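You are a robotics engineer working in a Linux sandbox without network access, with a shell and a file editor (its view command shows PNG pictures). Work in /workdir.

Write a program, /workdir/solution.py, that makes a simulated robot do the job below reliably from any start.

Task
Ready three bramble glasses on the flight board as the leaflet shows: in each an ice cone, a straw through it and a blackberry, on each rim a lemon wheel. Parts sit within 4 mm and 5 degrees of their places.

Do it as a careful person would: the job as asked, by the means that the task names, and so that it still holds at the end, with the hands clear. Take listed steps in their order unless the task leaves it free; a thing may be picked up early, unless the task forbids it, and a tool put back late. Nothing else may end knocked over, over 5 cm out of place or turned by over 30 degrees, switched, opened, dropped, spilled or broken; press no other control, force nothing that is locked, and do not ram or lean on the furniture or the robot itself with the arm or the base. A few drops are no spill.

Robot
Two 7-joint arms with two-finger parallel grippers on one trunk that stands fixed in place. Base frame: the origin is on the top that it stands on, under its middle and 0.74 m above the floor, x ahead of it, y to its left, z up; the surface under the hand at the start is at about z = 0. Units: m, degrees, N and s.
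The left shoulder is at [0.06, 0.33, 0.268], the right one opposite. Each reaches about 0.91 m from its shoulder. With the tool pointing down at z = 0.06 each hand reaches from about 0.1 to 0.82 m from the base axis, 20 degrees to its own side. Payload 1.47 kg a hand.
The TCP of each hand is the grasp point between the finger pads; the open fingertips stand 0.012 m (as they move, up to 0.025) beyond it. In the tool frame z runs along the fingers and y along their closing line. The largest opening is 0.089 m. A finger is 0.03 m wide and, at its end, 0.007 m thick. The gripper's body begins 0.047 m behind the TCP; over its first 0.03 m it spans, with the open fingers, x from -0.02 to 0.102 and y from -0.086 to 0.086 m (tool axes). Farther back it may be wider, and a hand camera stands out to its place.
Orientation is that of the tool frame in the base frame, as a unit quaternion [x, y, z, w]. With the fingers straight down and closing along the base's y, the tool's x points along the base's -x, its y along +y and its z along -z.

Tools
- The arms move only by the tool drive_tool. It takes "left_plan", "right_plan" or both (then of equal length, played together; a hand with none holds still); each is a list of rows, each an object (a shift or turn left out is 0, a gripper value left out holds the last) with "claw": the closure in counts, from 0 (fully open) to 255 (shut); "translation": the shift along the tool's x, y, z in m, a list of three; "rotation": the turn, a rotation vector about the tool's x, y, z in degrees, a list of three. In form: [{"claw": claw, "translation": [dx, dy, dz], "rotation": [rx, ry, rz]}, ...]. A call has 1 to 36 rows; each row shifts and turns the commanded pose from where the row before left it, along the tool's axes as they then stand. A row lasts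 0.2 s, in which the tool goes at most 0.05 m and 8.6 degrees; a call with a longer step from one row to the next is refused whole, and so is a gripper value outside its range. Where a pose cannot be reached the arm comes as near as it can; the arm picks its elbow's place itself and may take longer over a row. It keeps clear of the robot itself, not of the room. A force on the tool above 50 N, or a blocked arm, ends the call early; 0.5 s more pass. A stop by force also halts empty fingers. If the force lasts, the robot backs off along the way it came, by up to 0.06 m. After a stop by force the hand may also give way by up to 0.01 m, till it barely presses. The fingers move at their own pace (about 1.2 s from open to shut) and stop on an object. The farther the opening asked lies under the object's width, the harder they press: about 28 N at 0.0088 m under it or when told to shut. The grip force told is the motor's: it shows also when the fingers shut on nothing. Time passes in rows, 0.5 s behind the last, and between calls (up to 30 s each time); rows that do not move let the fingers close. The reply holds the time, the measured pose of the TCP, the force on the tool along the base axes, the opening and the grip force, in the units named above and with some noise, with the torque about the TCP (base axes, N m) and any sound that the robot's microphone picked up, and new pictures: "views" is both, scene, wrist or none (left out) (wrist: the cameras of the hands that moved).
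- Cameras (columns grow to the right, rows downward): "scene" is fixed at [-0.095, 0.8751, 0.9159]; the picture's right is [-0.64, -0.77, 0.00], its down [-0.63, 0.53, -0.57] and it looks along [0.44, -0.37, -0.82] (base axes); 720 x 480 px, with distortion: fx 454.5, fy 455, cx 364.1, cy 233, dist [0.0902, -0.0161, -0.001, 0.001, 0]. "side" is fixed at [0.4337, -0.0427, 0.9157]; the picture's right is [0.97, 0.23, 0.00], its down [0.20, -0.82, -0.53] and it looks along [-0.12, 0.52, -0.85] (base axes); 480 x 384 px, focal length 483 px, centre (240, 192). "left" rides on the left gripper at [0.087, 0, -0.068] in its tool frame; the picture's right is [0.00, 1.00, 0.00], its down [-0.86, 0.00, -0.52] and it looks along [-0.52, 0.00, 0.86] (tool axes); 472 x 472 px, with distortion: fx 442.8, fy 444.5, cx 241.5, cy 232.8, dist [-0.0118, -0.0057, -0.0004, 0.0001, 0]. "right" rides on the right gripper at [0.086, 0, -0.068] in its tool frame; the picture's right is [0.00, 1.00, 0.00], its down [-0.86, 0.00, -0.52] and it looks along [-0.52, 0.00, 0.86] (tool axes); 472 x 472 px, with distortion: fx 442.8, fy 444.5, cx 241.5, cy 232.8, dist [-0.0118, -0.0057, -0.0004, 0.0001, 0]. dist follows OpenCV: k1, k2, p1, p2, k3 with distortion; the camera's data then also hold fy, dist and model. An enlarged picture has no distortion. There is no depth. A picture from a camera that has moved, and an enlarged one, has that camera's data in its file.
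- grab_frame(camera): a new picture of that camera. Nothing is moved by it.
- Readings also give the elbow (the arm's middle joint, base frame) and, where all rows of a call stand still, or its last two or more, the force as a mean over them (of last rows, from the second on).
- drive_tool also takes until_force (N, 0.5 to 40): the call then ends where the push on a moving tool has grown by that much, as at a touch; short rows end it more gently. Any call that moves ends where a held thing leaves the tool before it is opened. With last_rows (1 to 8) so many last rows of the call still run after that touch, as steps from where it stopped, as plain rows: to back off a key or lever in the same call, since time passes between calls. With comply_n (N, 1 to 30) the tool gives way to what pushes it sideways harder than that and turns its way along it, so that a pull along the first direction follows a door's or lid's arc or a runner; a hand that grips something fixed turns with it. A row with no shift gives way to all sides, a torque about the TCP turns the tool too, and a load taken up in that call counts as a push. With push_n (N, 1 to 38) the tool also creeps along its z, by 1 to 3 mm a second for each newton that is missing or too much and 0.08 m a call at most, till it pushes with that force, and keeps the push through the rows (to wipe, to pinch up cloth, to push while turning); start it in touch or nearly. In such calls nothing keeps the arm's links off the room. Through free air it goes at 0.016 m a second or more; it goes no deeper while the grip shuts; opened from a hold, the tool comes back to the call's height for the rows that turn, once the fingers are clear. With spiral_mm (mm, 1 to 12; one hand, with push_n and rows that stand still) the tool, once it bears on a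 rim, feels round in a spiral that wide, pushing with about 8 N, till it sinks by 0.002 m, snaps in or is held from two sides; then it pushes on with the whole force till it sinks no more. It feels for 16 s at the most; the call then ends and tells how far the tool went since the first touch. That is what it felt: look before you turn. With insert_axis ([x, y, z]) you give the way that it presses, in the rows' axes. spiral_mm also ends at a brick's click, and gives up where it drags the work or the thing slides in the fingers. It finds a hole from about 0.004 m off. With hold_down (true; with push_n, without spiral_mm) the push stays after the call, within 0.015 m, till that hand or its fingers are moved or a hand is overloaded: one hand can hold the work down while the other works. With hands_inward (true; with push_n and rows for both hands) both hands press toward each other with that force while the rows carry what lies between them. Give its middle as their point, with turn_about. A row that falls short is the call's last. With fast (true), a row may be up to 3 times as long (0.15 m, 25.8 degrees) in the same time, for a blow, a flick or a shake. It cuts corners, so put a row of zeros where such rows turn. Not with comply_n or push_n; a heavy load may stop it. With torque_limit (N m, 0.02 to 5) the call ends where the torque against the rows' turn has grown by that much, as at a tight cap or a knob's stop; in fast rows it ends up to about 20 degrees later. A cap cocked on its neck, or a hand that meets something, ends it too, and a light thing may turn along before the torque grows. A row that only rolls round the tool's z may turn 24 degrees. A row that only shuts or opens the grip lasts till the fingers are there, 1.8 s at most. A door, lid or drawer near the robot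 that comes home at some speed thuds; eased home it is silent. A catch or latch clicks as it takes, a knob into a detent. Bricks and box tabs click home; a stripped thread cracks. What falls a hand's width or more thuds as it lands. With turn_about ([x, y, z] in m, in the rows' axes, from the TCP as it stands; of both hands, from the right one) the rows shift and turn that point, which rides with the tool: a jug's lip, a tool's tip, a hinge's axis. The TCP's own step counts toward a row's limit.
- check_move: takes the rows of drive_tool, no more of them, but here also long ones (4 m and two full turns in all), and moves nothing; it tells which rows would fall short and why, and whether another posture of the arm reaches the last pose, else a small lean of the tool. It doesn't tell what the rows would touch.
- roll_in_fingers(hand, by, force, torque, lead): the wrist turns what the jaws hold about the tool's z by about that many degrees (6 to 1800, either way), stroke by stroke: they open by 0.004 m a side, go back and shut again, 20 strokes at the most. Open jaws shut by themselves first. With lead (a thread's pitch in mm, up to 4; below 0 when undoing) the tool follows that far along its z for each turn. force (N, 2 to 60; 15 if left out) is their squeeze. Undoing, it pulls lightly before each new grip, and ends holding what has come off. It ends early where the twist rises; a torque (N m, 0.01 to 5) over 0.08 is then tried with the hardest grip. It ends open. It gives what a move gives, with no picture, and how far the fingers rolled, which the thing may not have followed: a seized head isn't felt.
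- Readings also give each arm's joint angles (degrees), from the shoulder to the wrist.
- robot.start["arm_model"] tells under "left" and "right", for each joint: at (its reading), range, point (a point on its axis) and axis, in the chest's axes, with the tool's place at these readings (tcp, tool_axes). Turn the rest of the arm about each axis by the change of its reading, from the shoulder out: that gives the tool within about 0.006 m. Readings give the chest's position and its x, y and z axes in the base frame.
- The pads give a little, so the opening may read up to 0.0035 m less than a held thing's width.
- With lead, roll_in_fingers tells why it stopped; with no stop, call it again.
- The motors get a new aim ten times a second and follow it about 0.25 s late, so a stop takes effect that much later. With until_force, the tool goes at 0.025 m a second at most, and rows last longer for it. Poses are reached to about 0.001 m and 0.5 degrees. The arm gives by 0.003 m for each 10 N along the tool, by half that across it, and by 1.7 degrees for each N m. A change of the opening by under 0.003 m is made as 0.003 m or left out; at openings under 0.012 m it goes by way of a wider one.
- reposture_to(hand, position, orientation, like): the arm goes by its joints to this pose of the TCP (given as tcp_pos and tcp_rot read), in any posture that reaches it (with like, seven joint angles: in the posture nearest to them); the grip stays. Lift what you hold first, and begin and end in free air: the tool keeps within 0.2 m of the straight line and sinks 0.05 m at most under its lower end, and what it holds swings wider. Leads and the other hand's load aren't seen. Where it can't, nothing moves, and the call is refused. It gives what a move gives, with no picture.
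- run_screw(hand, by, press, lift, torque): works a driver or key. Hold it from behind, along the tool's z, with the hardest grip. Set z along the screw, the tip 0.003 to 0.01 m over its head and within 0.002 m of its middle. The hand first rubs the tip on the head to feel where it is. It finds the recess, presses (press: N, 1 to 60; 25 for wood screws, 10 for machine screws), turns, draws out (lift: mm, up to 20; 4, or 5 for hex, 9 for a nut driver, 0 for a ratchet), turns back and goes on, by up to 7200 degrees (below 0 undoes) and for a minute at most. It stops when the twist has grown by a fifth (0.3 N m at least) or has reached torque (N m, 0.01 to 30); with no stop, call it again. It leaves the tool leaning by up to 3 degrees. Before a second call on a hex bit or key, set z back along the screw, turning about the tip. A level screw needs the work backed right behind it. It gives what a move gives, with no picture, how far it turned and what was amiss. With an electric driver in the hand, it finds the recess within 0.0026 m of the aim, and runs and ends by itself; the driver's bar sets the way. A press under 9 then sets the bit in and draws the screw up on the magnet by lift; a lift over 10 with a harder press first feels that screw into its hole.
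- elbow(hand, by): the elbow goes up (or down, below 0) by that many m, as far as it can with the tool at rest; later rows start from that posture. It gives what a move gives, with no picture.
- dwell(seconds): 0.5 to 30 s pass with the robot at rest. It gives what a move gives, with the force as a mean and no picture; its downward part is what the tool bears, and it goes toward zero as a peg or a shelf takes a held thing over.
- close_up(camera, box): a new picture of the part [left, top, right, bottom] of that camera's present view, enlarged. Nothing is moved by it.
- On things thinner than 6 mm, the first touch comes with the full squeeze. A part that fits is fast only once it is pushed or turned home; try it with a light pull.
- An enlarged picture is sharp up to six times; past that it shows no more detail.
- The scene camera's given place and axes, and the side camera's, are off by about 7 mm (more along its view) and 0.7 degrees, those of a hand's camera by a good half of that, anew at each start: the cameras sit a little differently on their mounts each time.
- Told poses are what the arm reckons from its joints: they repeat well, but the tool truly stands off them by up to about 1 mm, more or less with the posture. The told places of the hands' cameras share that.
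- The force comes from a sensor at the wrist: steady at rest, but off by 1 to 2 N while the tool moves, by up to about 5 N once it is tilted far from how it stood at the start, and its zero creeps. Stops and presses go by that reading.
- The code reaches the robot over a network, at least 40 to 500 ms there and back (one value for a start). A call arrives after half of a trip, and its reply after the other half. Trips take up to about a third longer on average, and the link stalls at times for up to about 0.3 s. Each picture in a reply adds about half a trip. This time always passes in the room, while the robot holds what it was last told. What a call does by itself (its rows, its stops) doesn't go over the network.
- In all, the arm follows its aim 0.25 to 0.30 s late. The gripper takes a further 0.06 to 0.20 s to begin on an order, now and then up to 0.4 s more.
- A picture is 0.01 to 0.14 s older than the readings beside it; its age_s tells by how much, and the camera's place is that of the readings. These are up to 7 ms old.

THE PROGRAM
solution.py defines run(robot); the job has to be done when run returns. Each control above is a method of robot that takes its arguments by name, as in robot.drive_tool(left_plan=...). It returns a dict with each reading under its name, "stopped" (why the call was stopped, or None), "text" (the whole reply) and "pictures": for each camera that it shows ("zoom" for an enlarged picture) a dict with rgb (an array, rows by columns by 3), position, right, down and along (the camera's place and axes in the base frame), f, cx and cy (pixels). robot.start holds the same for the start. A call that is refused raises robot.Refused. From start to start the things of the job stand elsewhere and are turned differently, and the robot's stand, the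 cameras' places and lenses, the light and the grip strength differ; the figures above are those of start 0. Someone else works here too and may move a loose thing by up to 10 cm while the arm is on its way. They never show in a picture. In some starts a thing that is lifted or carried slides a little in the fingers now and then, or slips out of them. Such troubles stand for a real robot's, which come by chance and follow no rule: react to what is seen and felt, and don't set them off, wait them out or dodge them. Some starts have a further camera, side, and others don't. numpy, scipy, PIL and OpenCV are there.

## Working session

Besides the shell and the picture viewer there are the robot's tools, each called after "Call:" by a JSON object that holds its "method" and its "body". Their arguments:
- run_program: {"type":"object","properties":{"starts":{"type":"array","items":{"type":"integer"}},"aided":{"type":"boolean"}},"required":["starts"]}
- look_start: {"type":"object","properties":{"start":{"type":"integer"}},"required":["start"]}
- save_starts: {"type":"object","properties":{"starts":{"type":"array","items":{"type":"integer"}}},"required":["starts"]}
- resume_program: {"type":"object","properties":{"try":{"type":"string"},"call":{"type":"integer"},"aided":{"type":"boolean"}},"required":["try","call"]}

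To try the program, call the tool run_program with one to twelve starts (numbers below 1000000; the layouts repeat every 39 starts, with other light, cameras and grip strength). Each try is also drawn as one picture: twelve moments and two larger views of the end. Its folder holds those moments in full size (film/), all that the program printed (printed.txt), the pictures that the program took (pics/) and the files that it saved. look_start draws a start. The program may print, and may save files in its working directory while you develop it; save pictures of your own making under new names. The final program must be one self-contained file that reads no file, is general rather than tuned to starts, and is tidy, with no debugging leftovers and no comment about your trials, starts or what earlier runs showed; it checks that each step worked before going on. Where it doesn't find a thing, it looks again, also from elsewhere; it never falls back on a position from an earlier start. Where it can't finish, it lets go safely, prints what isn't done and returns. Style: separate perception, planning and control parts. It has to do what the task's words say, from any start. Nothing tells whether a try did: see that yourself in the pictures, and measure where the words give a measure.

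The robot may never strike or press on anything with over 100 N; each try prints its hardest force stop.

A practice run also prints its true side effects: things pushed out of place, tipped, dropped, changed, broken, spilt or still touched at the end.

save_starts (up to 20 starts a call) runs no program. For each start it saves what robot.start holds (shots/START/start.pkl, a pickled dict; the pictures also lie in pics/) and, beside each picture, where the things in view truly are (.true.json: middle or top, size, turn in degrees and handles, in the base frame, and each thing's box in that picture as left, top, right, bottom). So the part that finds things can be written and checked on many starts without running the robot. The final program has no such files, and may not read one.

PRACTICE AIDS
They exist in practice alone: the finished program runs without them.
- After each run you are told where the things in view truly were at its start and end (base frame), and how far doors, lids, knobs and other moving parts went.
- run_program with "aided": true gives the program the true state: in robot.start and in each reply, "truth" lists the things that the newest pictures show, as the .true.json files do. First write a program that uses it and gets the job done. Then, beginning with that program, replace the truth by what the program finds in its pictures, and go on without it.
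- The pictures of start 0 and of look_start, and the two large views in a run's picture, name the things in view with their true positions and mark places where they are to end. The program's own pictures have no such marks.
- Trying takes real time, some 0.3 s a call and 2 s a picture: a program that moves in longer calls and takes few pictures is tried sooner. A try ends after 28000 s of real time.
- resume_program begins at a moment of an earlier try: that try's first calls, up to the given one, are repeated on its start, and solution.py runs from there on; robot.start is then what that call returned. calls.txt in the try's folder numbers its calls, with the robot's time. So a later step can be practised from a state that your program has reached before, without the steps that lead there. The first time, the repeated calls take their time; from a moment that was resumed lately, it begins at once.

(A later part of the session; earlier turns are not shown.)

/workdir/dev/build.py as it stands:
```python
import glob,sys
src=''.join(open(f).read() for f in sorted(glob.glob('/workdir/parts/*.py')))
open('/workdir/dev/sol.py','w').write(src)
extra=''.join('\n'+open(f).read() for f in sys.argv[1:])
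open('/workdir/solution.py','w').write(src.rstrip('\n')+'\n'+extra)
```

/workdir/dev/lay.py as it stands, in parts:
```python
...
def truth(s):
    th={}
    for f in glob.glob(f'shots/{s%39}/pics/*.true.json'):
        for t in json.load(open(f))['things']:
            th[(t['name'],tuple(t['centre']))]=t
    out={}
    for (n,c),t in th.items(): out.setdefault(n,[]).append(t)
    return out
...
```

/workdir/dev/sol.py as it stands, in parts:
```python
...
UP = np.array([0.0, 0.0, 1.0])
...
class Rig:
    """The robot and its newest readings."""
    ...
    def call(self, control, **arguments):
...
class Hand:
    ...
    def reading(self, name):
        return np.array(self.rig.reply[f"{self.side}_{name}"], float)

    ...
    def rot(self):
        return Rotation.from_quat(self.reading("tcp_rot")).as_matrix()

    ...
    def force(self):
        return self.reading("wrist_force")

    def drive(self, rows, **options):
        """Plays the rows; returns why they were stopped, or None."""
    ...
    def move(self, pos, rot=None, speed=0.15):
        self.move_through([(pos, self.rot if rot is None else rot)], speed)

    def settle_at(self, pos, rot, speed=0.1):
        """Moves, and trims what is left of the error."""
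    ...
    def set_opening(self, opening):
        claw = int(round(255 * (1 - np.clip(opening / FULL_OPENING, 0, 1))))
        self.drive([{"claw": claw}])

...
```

```bash
cd /workdir && cat > dev/exp4h.py <<'EOF'
def run(robot):
    rig=Rig(robot); h=Hand(rig,'left'); f=open('log.txt','w')
    def say(*a): print(*a,file=f,flush=True)
    def seq(*ws):
        out=[]
        for w in ws:
            t=rig.reply['clock']
            if w=='d': rig.call('dwell',seconds=1)
            elif w=='m': h.move(h.pos+UP*0.0001)
            elif isinstance(w,tuple): h.drive([{'claw':int(round(255*(1-x/88.8)))} for x in w])
            else: h.set_opening(w/1000)
            out.append('%s>%.1f/%.1fN'%(w,h.opening*1000,h.reading('finger_force')))
        say(' '.join(out),'Fy %.1f'%(h.force@h.rot[:,1]),'%.1fs'%(rig.reply['clock']-t))
    def trial(tag,*ws):
        f.write(tag+' '); seq(*ws); return h.reading('finger_force')>10
EOF
cat dev/exp4h.py > dev/exp4.py; cat >> dev/exp4.py <<'EOF'
    p0,R=h.pos,h.rot; row=np.array([.012,-.0435,0])
    def goto(k):
        h.set_opening(.024); h.move(h.pos+UP*.04); h.move(p0+k*row+UP*.04); h.settle_at(p0+k*row,R)
    for w in (8,7.6,7.3,7,6.6,6.3,5.9,5.6,5.2,4.9,4.5,4.2):
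        if trial('A',12,w): break
    say(rig.reply['text'])
    goto(1)
    for w in (5.5,4.9,4.0):
        if trial('B',25,w): break
    goto(2)
    for w in (7.3,7,6.6,6.3,5.9,5.6,5.2,4.9,4.5,4.2):
        if trial('C',24,w): break
EOF
python3 dev/build.py dev/exp4.py; python3 - <<'EOF'
import sys; sys.path.insert(0,'dev')
from lay import truth
S={}
for s in range(39):
    T=truth(s)
    for n,v in T.items():
        for t in v: S.setdefault(n,set()).add(tuple(t.get('size',[])))
for n,v in S.items(): print(n,len(v),sorted(v)[:4])
EOF
```

```text
flight board 1 [(0.33, 0.11, 0.018)]
serving glass 1 [(0.082, 0.082, 0.096)]
ice cone 1 [(0.058, 0.058, 0.1)]
purple straw 1 [(0.006, 0.006, 0.16)]
garnish blackberry 1 [(0.022, 0.019, 0.018)]
lemon wheel 1 [(0.042, 0.007, 0.041)]
garnish rail 1 [(0.05, 0.13, 0.034)]
```

Call:
{"method": "resume_program", "body": {"try": "runs/016_start2", "call": 363, "aided": true}}

```text
start 2: the program ran to its end; ended at 456 s after 38 calls; force stops 0; side effects: fl straw0 broken; fl wheel2 is still touched; picture: runs/021_start2/film.png
truly, at the start (base frame, m): flight board middle [0.338, 0.025, 0.009], turned -88.0 degrees; serving glass middle [0.36, 0.261, 0.048], turned -167.0 degrees; ice cone middle [0.23, -0.215, 0.054], turned -92.0 degrees; purple straw middle [0.289, -0.354, 0.088], turned -100.0 degrees; garnish blackberry middle [0.463, -0.021, 0.013], turned -12.0 degrees; lemon wheel middle [0.446, 0.151, 0.032], turned 15.0 degrees; serving glass middle [0.55, 0.354, 0.048], turned -52.0 degrees; ice cone middle [0.32, -0.217, 0.054], turned -22.0 degrees; purple straw middle [0.334, -0.362, 0.088], turned -100.0 degrees; garnish blackberry middle [0.462, -0.067, 0.013], turned -3.0 degrees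; lemon wheel middle [0.458, 0.108, 0.032], turned 15.0 degrees; serving glass middle [0.285, 0.387, 0.048], turned 8.0 degrees; ice cone middle [0.41, -0.22, 0.054], turned 48.0 degrees; purple straw middle [0.378, -0.369, 0.088], turned -100.0 degrees; garnish blackberry middle [0.46, -0.113, 0.013], turned 6.0 degrees; lemon wheel middle [0.469, 0.064, 0.032], turned 15.0 degrees
truly, at the end (base frame, m): flight board middle [0.338, 0.025, 0.009], turned -88.0 degrees; serving glass middle [0.334, 0.136, 0.059], turned 168.0 degrees; ice cone middle [0.344, -0.084, 0.076], turned -88.0 degrees; purple straw middle [0.334, 0.136, 0.106], turned 17.0 degrees; garnish blackberry middle [0.463, -0.021, 0.013], turned -12.0 degrees; lemon wheel middle [0.446, 0.151, 0.032], turned 15.0 degrees; serving glass middle [0.343, -0.085, 0.059], turned -102.0 degrees; ice cone middle [0.335, 0.136, 0.076], turned 17.0 degrees; purple straw middle [0.34, 0.026, 0.106], turned -27.0 degrees; garnish blackberry middle [0.462, -0.067, 0.013], turned -3.0 degrees; lemon wheel middle [0.458, 0.107, 0.032], turned 15.0 degrees; serving glass middle [0.339, 0.025, 0.059], turned -43.0 degrees; ice cone middle [0.34, 0.026, 0.076], turned 32.0 degrees; purple straw middle [0.344, -0.083, 0.106], turned -89.0 degrees; garnish blackberry middle [0.46, -0.113, 0.013], turned 6.0 degrees; lemon wheel middle [0.469, 0.064, 0.032], turned 15.0 degrees
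```

```bash
cd /workdir && cat runs/021_start2/log.txt
```

```text
A 12>11.9/0.1N 8>7.9/0.0N Fy 0.0 1.4s
A 12>11.9/0.0N 7.6>7.9/0.1N Fy 0.2 1.2s
A 12>11.9/0.1N 7.3>7.6/0.0N Fy 0.3 1.1s
A 12>11.6/0.1N 7>7.6/0.1N Fy 0.0 1.1s
A 12>11.6/0.0N 6.6>7.3/0.0N Fy 0.3 1.0s
A 12>11.2/0.1N 6.3>7.3/0.2N Fy 0.1 1.1s
A 12>11.9/0.0N 5.9>5.9/17.0N Fy 0.2 1.0s
clock: 425.1
left_tcp_pos: [0.4466, 0.1511, 0.0613]
left_tcp_rot: [0.992, 0.127, -0.001, -0.001]
left_wrist_force: [0.0, -0.2, 0.0]
left_mean force: [-0.1, -0.15, 0.04]
left_moment: [0.04, -0.01, -0.01]
left_opening: 0.0059
left_finger_force: 17.0
left_joint angles: [23.6, 8.6, 1.2, 137.7, -0.4, 33.9, 39.8]
left_elbow: [0.1468, 0.2909, 0.55]
right_tcp_pos: [0.155, -0.6854, 0.3918]
right_tcp_rot: [0.794, -0.607, 0.002, -0.001]
right_wrist_force: [0.2, -0.7, -0.3]
right_mean force: [0.1, -0.74, -0.22]
right_moment: [0.1, 0.03, 0.01]
right_opening: 0.0888
right_finger_force: 0.1
right_joint angles: [-72.8, -20.1, -1.8, 110.1, -0.5, 89.8, 0.3]
right_elbow: [0.043, -0.281, 0.561]
left joints allow a turn about the tool's z of: [220.0, -140.0]
chest position: [0.0, 0.0, 0.2681]
chest axes: [[1.0, 0.0, 0.0], [0.0, 1.0, 0.0], [0.0, 0.0, 1.0]]
B 25>24.1/0.1N 5.5>5.3/17.2N Fy 0.3 1.4s
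C 24>24.1/0.1N 7.3>7.9/0.0N Fy 0.1 1.3s
C 24>24.1/0.1N 7>7.3/1.9N Fy 0.3 1.3s
C 24>24.1/0.0N 6.6>7.3/2.5N Fy 0.1 1.3s
C 24>24.1/0.1N 6.3>6.9/1.8N Fy 0.4 1.4s
C 24>24.1/0.1N 5.9>5.6/16.7N Fy 0.4 1.4s
```

```bash
cd /workdir && cat > dev/exp5.py <<'EOF'
def run(robot):
    rig=Rig(robot); h=Hand(rig,'left'); f=open('log.txt','w')
    def go(c):
        h.drive([{'claw':int(c)}]); return h.opening*1000,float(h.reading('finger_force'))
    for c0 in (160,172,176,178,180,182,184,186,188,200,210,216,220):
        line='%5.1f: '%(88.8*(1-c0/255))
        for c in (235,237,238,239,240,241,242,243,244,245,247):
            go(c0); o,F=go(c); line+=' %4.1f%s'%(o,'/%d'%F if F>1 else '  ')
        print(line,file=f,flush=True)
    print('       '+''.join(' %4.1f  '%(88.8*(1-c/255)) for c in (235,237,238,239,240,241,242,243,244,245,247)),file=f,flush=True)
EOF
python3 dev/build.py dev/exp5.py
```

```text
(no output)
```

Call:
{"method": "run_program", "body": {"starts": [2]}}

```text
start 2: the program ran to its end; ended at 373 s after 286 calls; force stops 0; side effects: none; picture: runs/022_start2/film.png
truly, at the start (base frame, m): flight board middle [0.338, 0.025, 0.009], turned -88.0 degrees; serving glass middle [0.36, 0.261, 0.048], turned -167.0 degrees; ice cone middle [0.23, -0.215, 0.054], turned -92.0 degrees; purple straw middle [0.289, -0.354, 0.088], turned -100.0 degrees; garnish blackberry middle [0.463, -0.021, 0.013], turned -12.0 degrees; lemon wheel middle [0.446, 0.151, 0.032], turned 15.0 degrees; serving glass middle [0.55, 0.354, 0.048], turned -52.0 degrees; ice cone middle [0.32, -0.217, 0.054], turned -22.0 degrees; purple straw middle [0.334, -0.362, 0.088], turned -100.0 degrees; garnish blackberry middle [0.462, -0.067, 0.013],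 turned -3.0 degrees; lemon wheel middle [0.458, 0.108, 0.032], turned 15.0 degrees; serving glass middle [0.285, 0.387, 0.048], turned 8.0 degrees; ice cone middle [0.41, -0.22, 0.054], turned 48.0 degrees; purple straw middle [0.378, -0.369, 0.088], turned -100.0 degrees; garnish blackberry middle [0.46, -0.113, 0.013], turned 6.0 degrees; lemon wheel middle [0.469, 0.064, 0.032], turned 15.0 degrees
truly, at the end (base frame, m): flight board middle [0.338, 0.025, 0.009], turned -88.0 degrees; serving glass middle [0.36, 0.261, 0.048], turned -167.0 degrees; ice cone middle [0.23, -0.215, 0.054], turned -92.0 degrees; purple straw middle [0.289, -0.354, 0.088], turned -100.0 degrees; garnish blackberry middle [0.463, -0.021, 0.013], turned -12.0 degrees; lemon wheel middle [0.446, 0.151, 0.032], turned 15.0 degrees; serving glass middle [0.55, 0.354, 0.048], turned -52.0 degrees; ice cone middle [0.32, -0.217, 0.054], turned -22.0 degrees; purple straw middle [0.334, -0.362, 0.088], turned -100.0 degrees; garnish blackberry middle [0.462, -0.067, 0.013], turned -3.0 degrees; lemon wheel middle [0.458, 0.108, 0.032], turned 15.0 degrees; serving glass middle [0.285, 0.387, 0.048], turned 8.0 degrees; ice cone middle [0.41, -0.22, 0.054], turned 48.0 degrees; purple straw middle [0.378, -0.369, 0.088], turned -100.0 degrees; garnish blackberry middle [0.46, -0.113, 0.013], turned 6.0 degrees; lemon wheel middle [0.469, 0.064, 0.032], turned 15.0 degrees
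```

```bash
cd /workdir && cat runs/022_start2/log.txt
```

```text
 33.1:   7.6    6.9    5.9    5.9    4.3    5.0    4.0    3.6    3.6    3.3    2.6  
 28.9:   7.9    5.6    5.6    5.3    5.0    5.6    3.6    3.3    4.3    3.3    2.3  
 27.5:   6.3    5.3    6.9    5.3    5.0    5.6    5.3    5.0    3.6    3.6    3.3  
 26.8:   6.3    7.3    5.9    6.3    5.3    4.0    4.3    5.0    4.0    4.0    2.0  
 26.1:   5.9    5.9    5.9    6.3    5.0    5.6    5.3    5.0    4.0    4.0    1.7  
 25.4:   7.6    5.3    6.9    5.6    5.6    5.0    4.0    4.0    4.0    4.0    2.0  
 24.7:   6.3    6.9    5.3    5.0    5.9    5.6    3.6    3.6    3.3    4.0    2.3  
 24.0:   6.9    5.9    5.9    5.9    4.3    4.3    5.3    4.3    3.3    2.3    3.3  
 23.3:   6.3    6.9    5.9    5.6    5.6    5.3    5.0    3.6    3.6    3.6    2.6  
 19.2:   5.9    5.9    5.9    6.3    4.3    5.3    4.3    5.0    3.3    2.6    1.7  
 15.7:   7.6    6.9    5.9    5.9    4.3    5.0    4.0    4.0    3.6    3.6    3.3  
 13.6:   6.3    7.3    6.3    5.0    5.6    5.0    4.0    4.0    4.3    2.6    3.6  
 12.2:   7.3    6.3    6.9    5.3    5.0    5.6    5.3    5.0    3.3    2.6    3.6  
         7.0    6.3    5.9    5.6    5.2    4.9    4.5    4.2    3.8    3.5    2.8  
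```

```bash
cd /workdir && cat > dev/exp5.py <<'EOF'
def run(robot):
    rig=Rig(robot); h=Hand(rig,'left'); f=open('log.txt','w')
    def go(c):
        h.drive([{'claw':int(c)}]); return h.opening*1000,float(h.reading('finger_force'))
    p0,R=h.pos,h.rot; row=np.array([.0445,-.0075,0]); rng=np.random.default_rng(1)
    for k,asks in enumerate(((242,)*20+(243,)*20+(241,)*20,(243,)*20+(239,)*20+(240,)*20+(244,)*10,(240,)*20+(242,)*20+(241,)*20)):
        if k: go(180); h.move(h.pos+UP*.05); h.move(p0+k*row+UP*.05); h.settle_at(p0+k*row,R)
        last=None
        for c in asks:
            if c!=last: f.write('\nstraw%d ask %.1f: '%(k,88.8*(1-c/255))); last=c
            c0=rng.integers(170,220); go(c0); o,F=go(c); f.write(' %d>%.1f/%.0f'%(c0,o,F)); f.flush()
            if F>12: break
EOF
python3 dev/build.py dev/exp5.py
```

```text
(no output)
```

Call:
{"method": "resume_program", "body": {"try": "runs/016_start2", "call": 257}}

```text
start 2: the program ran to its end; ended at 758 s after 374 calls; force stops 0; side effects: fl straw1 broken; fl straw2 is still touched; picture: runs/023_start2/film.png
truly, at the start (base frame, m): flight board middle [0.338, 0.025, 0.009], turned -88.0 degrees; serving glass middle [0.36, 0.261, 0.048], turned -167.0 degrees; ice cone middle [0.23, -0.215, 0.054], turned -92.0 degrees; purple straw middle [0.289, -0.354, 0.088], turned -100.0 degrees; garnish blackberry middle [0.463, -0.021, 0.013], turned -12.0 degrees; lemon wheel middle [0.446, 0.151, 0.032], turned 15.0 degrees; serving glass middle [0.55, 0.354, 0.048], turned -52.0 degrees; ice cone middle [0.32, -0.217, 0.054], turned -22.0 degrees; purple straw middle [0.334, -0.362, 0.088], turned -100.0 degrees; garnish blackberry middle [0.462, -0.067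, 0.013], turned -3.0 degrees; lemon wheel middle [0.458, 0.108, 0.032], turned 15.0 degrees; serving glass middle [0.285, 0.387, 0.048], turned 8.0 degrees; ice cone middle [0.41, -0.22, 0.054], turned 48.0 degrees; purple straw middle [0.378, -0.369, 0.088], turned -100.0 degrees; garnish blackberry middle [0.46, -0.113, 0.013], turned 6.0 degrees; lemon wheel middle [0.469, 0.064, 0.032], turned 15.0 degrees
truly, at the end (base frame, m): flight board middle [0.338, 0.025, 0.009], turned -88.0 degrees; serving glass middle [0.334, 0.136, 0.059], turned 168.0 degrees; ice cone middle [0.344, -0.084, 0.076], turned -88.0 degrees; purple straw middle [0.291, -0.357, 0.088], turned -99.0 degrees; garnish blackberry middle [0.463, -0.021, 0.013], turned -12.0 degrees; lemon wheel middle [0.446, 0.151, 0.032], turned 15.0 degrees; serving glass middle [0.343, -0.085, 0.059], turned -102.0 degrees; ice cone middle [0.335, 0.136, 0.076], turned 17.0 degrees; purple straw middle [0.332, -0.359, 0.088], turned -99.0 degrees; garnish blackberry middle [0.462, -0.067, 0.013], turned -3.0 degrees; lemon wheel middle [0.458, 0.108, 0.032], turned 15.0 degrees; serving glass middle [0.339, 0.025, 0.059], turned -43.0 degrees; ice cone middle [0.34, 0.025, 0.076], turned 32.0 degrees; purple straw middle [0.375, -0.366, 0.088], turned -106.0 degrees; garnish blackberry middle [0.46, -0.113, 0.013], turned 6.0 degrees; lemon wheel middle [0.469, 0.064, 0.032], turned 15.0 degrees
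```

```bash
cd /workdir && cat runs/023_start2/log.txt
```

```text
straw0 ask 4.5:  193>5.6/4 195>5.6/4 207>5.6/3 217>5.6/4 171>5.6/4 177>5.6/4 211>5.6/4 217>5.6/4 182>5.6/4 185>5.6/4 213>5.6/4 191>5.6/4 183>5.6/4 211>5.6/4 182>5.6/4 190>5.6/4 202>5.6/4 197>5.6/4 174>5.6/4 171>5.6/4
straw0 ask 4.2:  213>5.6/4 207>5.6/3 211>5.6/5 196>5.6/4 210>5.6/4 186>5.6/4 192>5.6/4 209>5.6/4 176>5.6/3 185>5.6/4 176>5.6/4 192>5.6/4 218>5.6/4 176>5.6/4 189>5.6/4 190>5.6/4 215>5.6/4 180>5.6/4 195>5.6/4 183>5.6/4
straw0 ask 4.9:  170>5.6/4 207>5.6/4 173>5.6/4 184>5.6/4 194>5.6/4 194>5.6/4 175>5.6/4 219>5.6/4 207>5.6/4 218>5.6/4 174>5.6/4 206>5.6/4 184>5.6/3 197>5.6/4 216>5.6/4 183>5.6/4 206>5.6/4 178>5.6/4 186>5.6/4 218>5.6/4
straw1 ask 4.2:  191>5.6/4 195>5.6/4 184>5.6/3 175>5.6/4 191>5.6/3 201>5.6/4 192>5.6/4 208>5.6/4 188>5.6/4 200>5.6/4 208>5.6/4 215>5.6/4 191>5.6/4 171>5.6/4 205>5.6/4 196>5.6/4 213>5.6/4 192>5.6/4 188>5.6/4 173>5.6/4
straw1 ask 5.6:  192>5.9/0 202>5.9/0 208>5.9/0 212>5.9/0 180>6.3/0 199>5.6/2 210>5.9/0 183>5.9/0 187>5.9/0 211>5.9/0 199>6.3/0 195>5.6/2 203>5.9/0 195>5.9/0 219>5.9/0 207>5.9/0 172>6.3/0 177>5.6/2 197>5.9/0 210>5.9/0
straw1 ask 5.2:  173>5.9/0 204>5.9/0 207>5.6/3 209>5.9/0 213>5.9/0 179>5.9/0 197>5.9/0 210>5.6/2 187>5.9/0 179>5.9/0 193>5.9/0 174>5.9/0 180>5.6/4 212>5.9/0 203>5.9/0 213>5.9/0 212>5.9/0 213>5.6/3 185>5.9/0 193>5.9/0
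straw1 ask 3.8:  200>3.6/19
straw2 ask 5.2:  183>5.9/0 215>5.9/0 170>5.9/0 211>5.9/0 202>5.6/3 182>5.9/0 205>5.9/0 190>5.9/0 211>5.6/4 219>5.9/0 184>5.9/0 193>5.9/0 180>5.6/3 204>5.9/0 201>5.9/0 212>5.9/0 210>5.6/4 218>5.9/0 218>5.9/0 214>5.9/0
straw2 ask 4.5:  177>5.6/3 172>5.6/4 194>5.6/4 187>5.6/4 214>5.6/4 209>5.6/4 191>5.6/4 198>5.6/3 199>5.6/4 214>5.6/4 171>5.6/4 194>5.6/4 203>5.6/3 192>5.6/4 215>5.6/4 217>5.6/3 211>5.6/4 193>5.6/4 214>5.6/4 173>5.6/4
straw2 ask 4.9:  203>5.6/4 183>5.6/3 182>5.6/4 203>5.6/4 208>5.6/4 214>5.6/4 180>5.6/3 213>5.6/4 211>5.6/4 185>5.6/4 173>5.6/4 208>5.6/4 211>5.6/3 193>5.6/4 178>5.6/3 177>5.6/4 188>5.6/4 207>5.6/4 185>5.6/4 171>5.6/3
```

```bash
cd /workdir && cat > dev/exp5.py <<'EOF'
def run(robot):
    rig=Rig(robot); h=Hand(rig,'left'); f=open('log.txt','w')
    def go(c):
        h.drive([{'claw':int(c)}]); return h.opening*1000,float(h.reading('finger_force'))
    p0,R=h.pos,h.rot; row=np.array([.0445,-.0075,0]); rng=np.random.default_rng(1)
    for k,asks in enumerate(((242,),(241,),(239,242))):
        if k: go(180); h.move(h.pos+UP*.05); h.move(p0+k*row+UP*.05); h.settle_at(p0+k*row,R)
        f.write('\nstraw%d %s: '%(k,asks))
        for d in (0,0,.5,-.5,1,-1,1.5,-1.5,2,-2,2.5,-2.5,3,-3,3.5,-3.5,4,-4,5,-5):
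            go(180); h.move(p0+k*row+R[:,1]*d/1000,R)
            for c in asks: 
                o,F=go(c); f.write(' %.1f>%.1f/%.0f(%.1f)'%(d,o,F,h.force@R[:,1])); f.flush()
                if c!=asks[-1]: go(215)
            if F>12: break
EOF
python3 dev/build.py dev/exp5.py
```

```text
(no output)
```

Call:
{"method": "resume_program", "body": {"try": "runs/016_start2", "call": 257}}

```text
start 2: the program ran to its end; ended at 556 s after 227 calls; force stops 0; side effects: fl straw2 broken; fl straw2 is still touched; picture: runs/024_start2/film.png
truly, at the start (base frame, m): flight board middle [0.338, 0.025, 0.009], turned -88.0 degrees; serving glass middle [0.36, 0.261, 0.048], turned -167.0 degrees; ice cone middle [0.23, -0.215, 0.054], turned -92.0 degrees; purple straw middle [0.289, -0.354, 0.088], turned -100.0 degrees; garnish blackberry middle [0.463, -0.021, 0.013], turned -12.0 degrees; lemon wheel middle [0.446, 0.151, 0.032], turned 15.0 degrees; serving glass middle [0.55, 0.354, 0.048], turned -52.0 degrees; ice cone middle [0.32, -0.217, 0.054], turned -22.0 degrees; purple straw middle [0.334, -0.362, 0.088], turned -100.0 degrees; garnish blackberry middle [0.462, -0.067, 0.013], turned -3.0 degrees; lemon wheel middle [0.458, 0.108, 0.032], turned 15.0 degrees; serving glass middle [0.285, 0.387, 0.048], turned 8.0 degrees; ice cone middle [0.41, -0.22, 0.054], turned 48.0 degrees; purple straw middle [0.378, -0.369, 0.088], turned -100.0 degrees; garnish blackberry middle [0.46, -0.113, 0.013], turned 6.0 degrees; lemon wheel middle [0.469, 0.064, 0.032], turned 15.0 degrees
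truly, at the end (base frame, m): flight board middle [0.338, 0.025, 0.009], turned -88.0 degrees; serving glass middle [0.334, 0.136, 0.059], turned 168.0 degrees; ice cone middle [0.344, -0.084, 0.076], turned -88.0 degrees; purple straw middle [0.294, -0.363, 0.088], turned -100.0 degrees; garnish blackberry middle [0.463, -0.021, 0.013], turned -12.0 degrees; lemon wheel middle [0.446, 0.151, 0.032], turned 15.0 degrees; serving glass middle [0.343, -0.085, 0.059], turned -102.0 degrees; ice cone middle [0.335, 0.136, 0.076], turned 17.0 degrees; purple straw middle [0.338, -0.372, 0.088], turned -99.0 degrees; garnish blackberry middle [0.462, -0.067, 0.013], turned -3.0 degrees; lemon wheel middle [0.458, 0.108, 0.032], turned 15.0 degrees; serving glass middle [0.339, 0.025, 0.059], turned -43.0 degrees; ice cone middle [0.34, 0.025, 0.076], turned 32.0 degrees; purple straw middle [0.379, -0.379, 0.088], turned -98.0 degrees; garnish blackberry middle [0.46, -0.113, 0.013], turned 6.0 degrees; lemon wheel middle [0.469, 0.064, 0.032], turned 15.0 degrees
```

```bash
cd /workdir && cat runs/024_start2/log.txt
```

```text
straw0 (242,):  0.0>5.6/4(0.8) 0.0>5.6/4(0.8) 0.5>5.6/4(0.7) -0.5>5.6/4(0.8) 1.0>5.6/4(0.4) -1.0>5.6/4(0.7) 1.5>5.6/4(0.5) -1.5>5.6/4(0.6) 2.0>5.6/4(0.2) -2.0>5.6/4(0.9) 2.5>5.6/4(0.3) -2.5>5.6/4(0.7) 3.0>5.6/4(0.2) -3.0>5.6/4(1.2) 3.5>5.6/4(-0.2) -3.5>5.6/4(1.0) 4.0>5.6/4(0.3) -4.0>5.6/4(1.4) 5.0>5.6/4(-0.2) -5.0>5.6/4(1.2)
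straw1 (241,):  0.0>5.6/4(0.6) 0.0>5.6/4(0.5) 0.5>5.6/4(0.1) -0.5>5.6/5(0.4) 1.0>5.6/4(0.2) -1.0>5.6/4(0.8) 1.5>5.9/4(-0.2) -1.5>5.6/4(0.4) 2.0>5.6/4(-0.2) -2.0>5.6/4(0.6) 2.5>5.6/4(-0.1) -2.5>5.6/4(0.3) 3.0>5.6/4(-0.2) -3.0>5.6/4(0.6) 3.5>5.9/4(-0.2) -3.5>5.6/4(1.1) 4.0>5.9/4(-0.3) -4.0>5.6/4(1.2) 5.0>5.9/4(-0.3) -5.0>5.9/4(1.2)
straw2 (239, 242):  0.0>5.9/0(0.6) 0.0>5.6/4(0.4) 0.0>5.9/0(0.5) 0.0>5.6/4(0.4) 0.5>5.9/0(0.4) 0.5>5.6/4(0.6) -0.5>5.9/0(0.7) -0.5>5.6/4(0.6) 1.0>5.9/0(0.5) 1.0>5.6/3(0.5) -1.0>5.9/0(0.4) -1.0>5.6/4(0.4) 1.5>5.9/0(0.6) 1.5>5.6/4(0.2) -1.5>5.9/0(0.4) -1.5>5.6/4(0.6) 2.0>5.9/0(0.7) 2.0>5.6/4(0.5) -2.0>5.9/0(0.6) -2.0>5.6/4(0.5) 2.5>5.9/0(0.6) 2.5>5.6/3(0.2) -2.5>5.9/0(0.7) -2.5>5.6/4(0.7) 3.0>5.9/1(0.3) 3.0>5.6/3(0.2) -3.0>5.9/0(0.7) -3.0>5.6/4(0.8) 3.5>5.9/1(0.5) 3.5>5.6/3(0.5) -3.5>6.3/1(0.6) -3.5>5.9/2(1.1) 4.0>6.3/1(0.3) 4.0>5.9/3(-0.2) -4.0>6.3/0(0.8) -4.0>5.9/3(0.9) 5.0>6.3/1(0.1) 5.0>4.0/19(0.2)
```

```bash
cd /workdir && ls pics | head -50; ls runs/00[3-9]*/pics | head -80; grep -h '^black' runs/01[46]*/log.txt | cut -c1-150; grep -A3 -E "^closed t 4(09|43|76)" runs/012_start0/log.txt | cut -c1-150; tail -n 22 runs/012_start0/log.txt | grep centre
```

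```text
runs/003_start0/pics:
000_left.json
000_left.png
000_right.json
000_right.png
000_scene.json
000_scene.png
000_side.json
000_side.png
001_left.json
001_left.png
002_left.json
002_left.png
003_zoom.json
003_zoom.png
004_zoom.json
004_zoom.png
005_zoom.json
005_zoom.png
006_zoom.json
006_zoom.png

runs/004_start0/pics:
000_left.json
000_left.png
000_right.json
000_right.png
000_scene.json
000_scene.png
000_side.json
000_side.png
001_left.json
001_left.png
002_zoom.json
002_zoom.png
003_zoom.json
003_zoom.png
004_left.json
004_left.png
005_zoom.json
005_zoom.png
006_zoom.json
006_zoom.png
007_left.json
007_left.png
009_zoom.json
009_zoom.png
010_zoom.json
010_zoom.png
011_left.json
011_left.png
012_zoom.json
012_zoom.png
013_zoom.json
013_zoom.png
014_left.json
014_left.png
015_zoom.json
015_zoom.png
016_left.json
016_left.png
018_zoom.json
018_zoom.png
019_left.json
019_left.png
020_zoom.json
020_zoom.png
021_left.json
021_left.png
022_zoom.json
022_zoom.png

runs/005_start0/pics:
000_left.json
000_left.png
000_right.json
000_right.png
000_scene.json
000_scene.png
000_side.json
blackberry lean 0 grip 0.0195 4.1 touch False 0.1 [0.2 0.2 0.3] err [1.3 0.7 0. ] 54 7 call 585
blackberry lean 15 grip 0.0197 3.9 touch False 0.7 [-0.3 -0.2  0.6] err [ -0.4  -0.3 -65. ] 0 0 call 592
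blackberry lean 0 grip 0.0197 4.8 touch False 0.4 [-0.4  0.1  0.1] err [-2.5 -4.3 -9. ] 38 9 call 660
blackberry lean -15 grip 0.0195 4.4 touch True 3.2 [-1.3  0.4  0.9] err [  1.2   1.  -17. ] 32 5 call 486
blackberry lean -15 grip 0.0175 0.0 touch True 2.7 [-0.8  0.8  0.3] err [ -3.8 112.  -17. ] 32 5 call 542
blackberry lean 15 grip 0.0191 4.1 touch True 1.7 [-0.4  0.1 -0.2] err [ -0.8  -4.  -19. ] 22 4 call 578
blackberry lean 0 grip 0.0197 4.3 touch True 5.4 [-0.2  0.5  1.5] err [ 2.5  1.7 -2. ] 38 -6 call 444
blackberry lean 0 grip 0.0201 3.9 touch False -0.2 [-0.2  0.1  0.4] err [-1.5 -5.3 -3. ] 40 8 call 482
blackberry lean 0 grip 0.0194 4.7 touch False 0.1 [ 0.1  0.  -0.3] err [  5.9   0.5 -15. ] 26 10 call 499
blackberry lean 0 grip 0.02 5.5 touch False -0.2 [0.  0.1 0.2] err [-1.  -0.8 -6. ] 34 2 call 469
blackberry lean 0 grip 0.02 4.4 touch False 0.4 [-0.5  0.2  0.2] err [ -0.   -0.8 -16. ] 31 -4 call 503
closed t 409.3 pos [0.4591 0.4018 0.0343] F [0.  0.6 0.9] open 0.0099 27.4 
lifted t 412.5 pos [0.4608 0.4015 0.2695] F [-0.3  0.5  0.5] open 0.0099 27.9 
{'centre': [0.461, 0.402, 0.248], 'yaw': 8.0, 'tilt': 0}
{'centre': [0.272, 0.491, 0.149], 'yaw': -75.0, 'tilt': 0} [0.2719 0.4908 0.    ] 554.5
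--
closed t 443.5 pos [0.458  0.4481 0.034 ] F [-0.3  0.4  0.7] open 0.0189 4.2 
lifted t 446.7 pos [0.4596 0.447  0.2696] F [-0.7  0.7  0.5] open 0.0189 3.6 
{'centre': [0.46, 0.447, 0.248], 'yaw': -1.0, 'tilt': 0}
{'centre': [0.196, 0.571, 0.149], 'yaw': -75.0, 'tilt': 1} [0.1969 0.5712 0.    ] 554.5
--
closed t 476.9 pos [0.4645 0.4644 0.034 ] F [0.  0.3 1. ] open 0.0208 2.9 
lifted t 479.4 pos [0.4638 0.4642 0.2702] F [-0.2  0.3  0.3] open 0.0208 3.1 
{'centre': [0.464, 0.464, 0.249], 'yaw': -10.0, 'tilt': 0}
{'centre': [0.122, 0.652, 0.149], 'yaw': -75.0, 'tilt': 1} [0.1218 0.6517 0.    ] 554.5
{'centre': [0.46, 0.447, 0.248], 'yaw': -1.0, 'tilt': 0}
{'centre': [0.196, 0.571, 0.149], 'yaw': -75.0, 'tilt': 1} [0.1969 0.5712 0.    ] 554.5
{'centre': [0.196, 0.573, 0.082], 'yaw': -74.0, 'tilt': 31}
{'centre': [0.464, 0.464, 0.013], 'yaw': -11.0, 'tilt': 0}
{'centre': [0.464, 0.464, 0.249], 'yaw': -10.0, 'tilt': 0}
{'centre': [0.122, 0.652, 0.149], 'yaw': -75.0, 'tilt': 1} [0.1218 0.6517 0.    ] 554.5
{'centre': [0.124, 0.646, 0.071], 'yaw': -69.0, 'tilt': 33}
```

```bash
cd /workdir && python3 - <<'EOF'
from PIL import Image
import glob
fs=sorted(glob.glob('runs/004_start0/pics/*zoom.png'))
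print([(f[-12:],Image.open(f).size) for f in fs])
ims=[Image.open(f).convert('RGB') for f in fs]
W=260
M=Image.new('RGB',(W*5,W*3))
for i,im in enumerate(ims):
    im=im.copy(); im.thumbnail((W,W)); M.paste(im,(i%5*W,i//5*W))
M.save('pics/leaf_m.png')
EOF
```

```text
[('002_zoom.png', (472, 472)), ('003_zoom.png', (472, 472)), ('005_zoom.png', (472, 472)), ('006_zoom.png', (472, 472)), ('009_zoom.png', (472, 472)), ('010_zoom.png', (472, 472)), ('012_zoom.png', (472, 472)), ('013_zoom.png', (472, 472)), ('015_zoom.png', (472, 472)), ('018_zoom.png', (472, 472)), ('020_zoom.png', (472, 472)), ('022_zoom.png', (472, 472))]
```

View /workdir/pics/leaf_m.png

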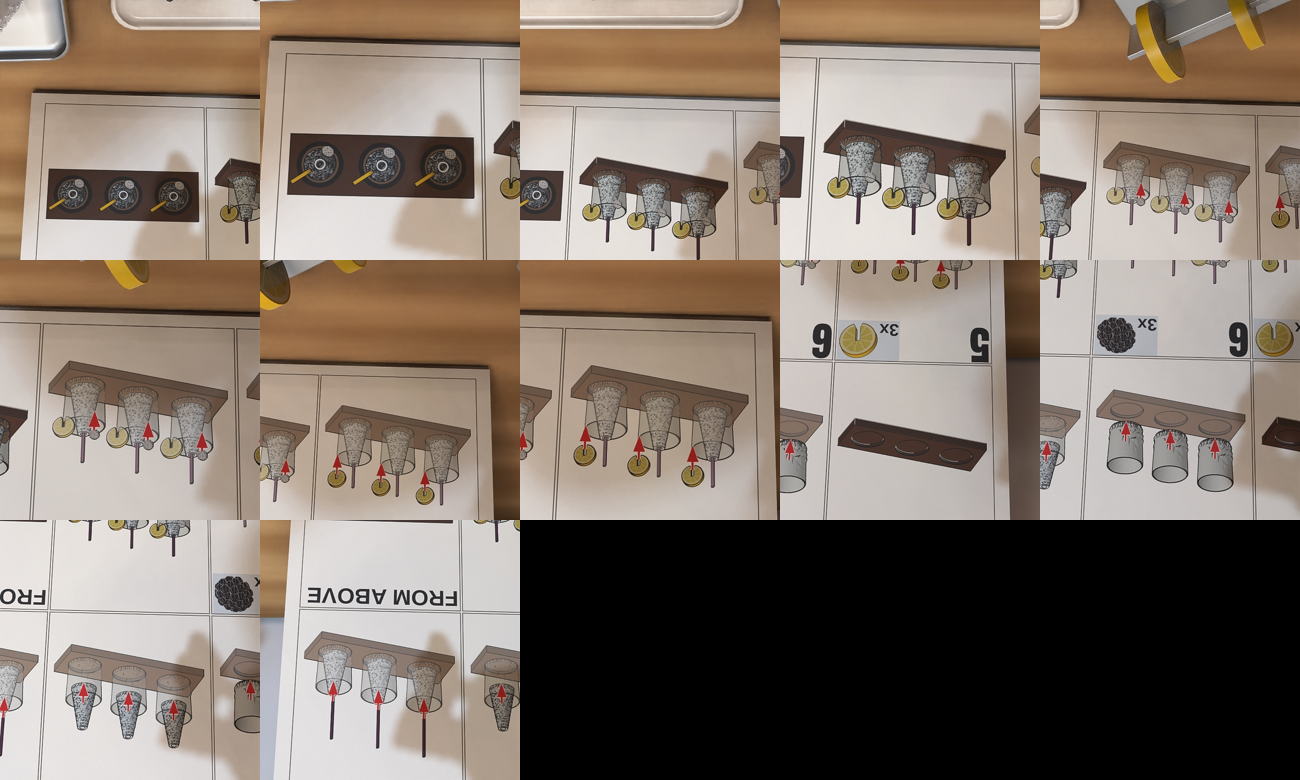

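```bash
cd /workdir && cat > dev/data.py <<'EOF'
import sys,glob,pickle; sys.path.insert(0,'/workdir/dev')
import numpy as np, cv2
from PIL import Image
def load(run):
    R=pickle.load(open(f'/workdir/runs/{run}/rec.pkl','rb'))
    fs=[f for f in sorted(glob.glob(f'/workdir/runs/{run}/pics/*_left.png'),key=lambda f:int(f.split('/')[-1].split('_')[0])) if not f.endswith('/000_left.png')]
    for r,f in zip(R,fs): r['file']=f
    return [r for r in R if 'file' in r]
def rgb(r): return np.array(Image.open(r['file']).convert('RGB'))
def montage(ims,cols,size,name):
    rows=(len(ims)+cols-1)//cols; M=Image.new('RGB',(size[0]*cols,size[1]*rows))
    for i,im in enumerate(ims): M.paste(Image.fromarray(im).resize(size,Image.LANCZOS),(i%cols*size[0],i//cols*size[1]))
    M.save('/workdir/pics/'+name)
EOF
python3 - <<'EOF'
import sys; sys.path.insert(0,'dev')
from data import *
ims=[]
for run in ('014_start1','016_start35','016_start2','016_start4','016_start7'):
    R=load(run); print(run,len(R))
    ims+=[rgb(r) for r in R if r['tag']=='leaflet']
montage(ims,3,(400,400),'leaf2.png')
EOF
```

```text
014_start1 144
016_start35 115
016_start2 143
016_start4 129
016_start7 123
```

View /workdir/pics/leaf2.png

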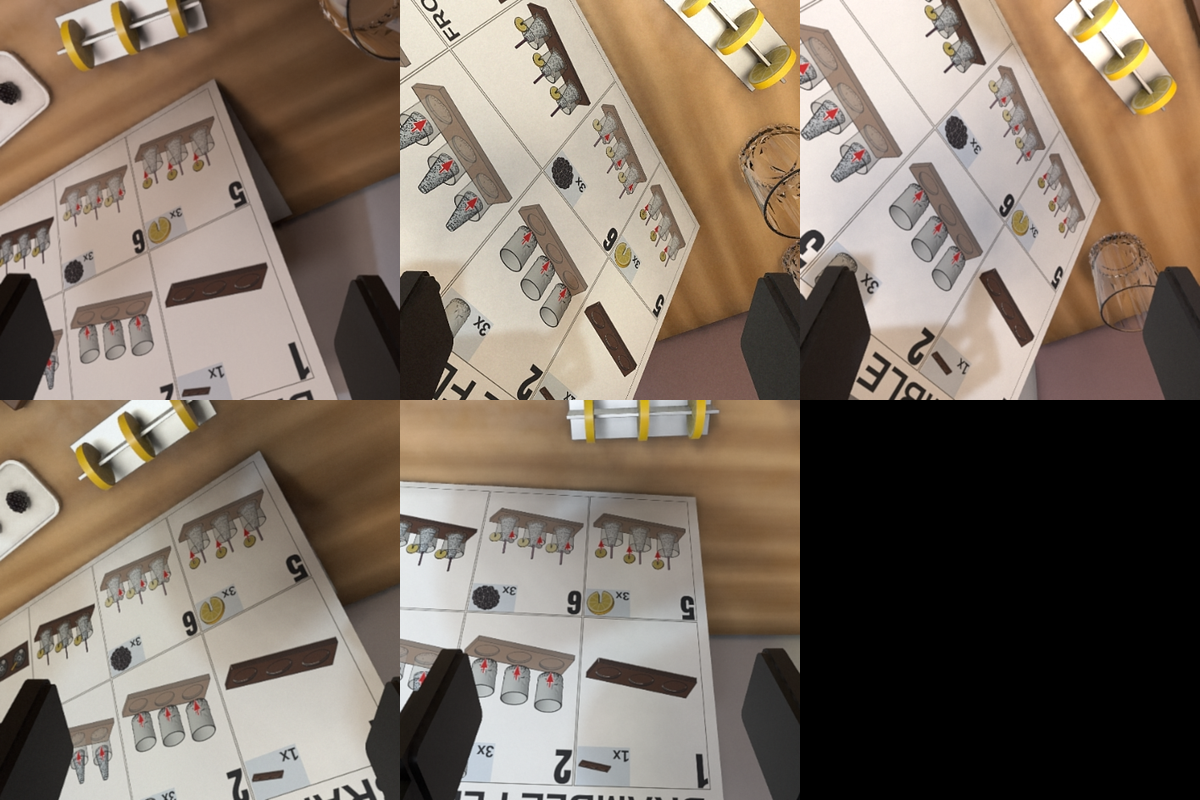

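```bash
cd /workdir && python3 - <<'EOF'
import sys; sys.path.insert(0,'dev')
from lay import truth
import numpy as np
print(sorted((int(truth(s)['flight board'][0]['yaw']),s) for s in range(39) if 'flight board' in truth(s)))
print(truth(0)['flight board'][0])
for n in ('serving glass','ice cone','purple straw','garnish blackberry','lemon wheel'):
    P=np.array([t['centre'][:2]+[t['yaw']] for s in range(39) for t in truth(s).get(n,[])])
    print(n,len(P),P.min(0),P.max(0))
P=np.array([truth(s)['flight board'][0]['centre'][:2] for s in range(39)]); print(P.min(0),P.max(0))
EOF
```

```text
[(-162, 4), (-122, 27), (-103, 10), (-96, 1), (-96, 8), (-96, 15), (-96, 32), (-92, 5), (-92, 30), (-91, 35), (-91, 37), (-88, 2), (-88, 33), (-87, 18), (-87, 21), (-84, 25), (-65, 20), (-9, 29), (2, 34), (23, 17), (35, 36), (41, 6), (75, 24), (85, 16), (90, 3), (90, 38), (92, 11), (95, 14), (97, 12), (103, 7), (108, 13), (110, 22), (112, 9), (119, 26), (124, 28), (133, 0), (135, 31), (147, 23), (150, 19)]
{'name': 'flight board', 'centre': [0.223, 0.578, 0.009], 'size': [0.33, 0.11, 0.018], 'yaw': 133.0, 'tilt': 0, 'foot_top_z': [0.0, 0.018], 'box': [282, -13, 337, 16]}
serving glass 116 [ 6.00e-02  2.10e-02 -1.79e+02] [  0.55    0.946 179.   ]
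ice cone 117 [  0.144  -0.236 -97.   ] [ 0.48   0.339 57.   ]
purple straw 117 [   0.141   -0.381 -127.   ] [  0.515   0.192 -65.   ]
garnish blackberry 117 [  0.324  -0.123 -32.   ] [ 0.491  0.622 40.   ]
lemon wheel 117 [  0.363   0.057 -24.   ] [ 0.499  0.762 27.   ]
[0.121 0.003] [0.35  0.592]
```

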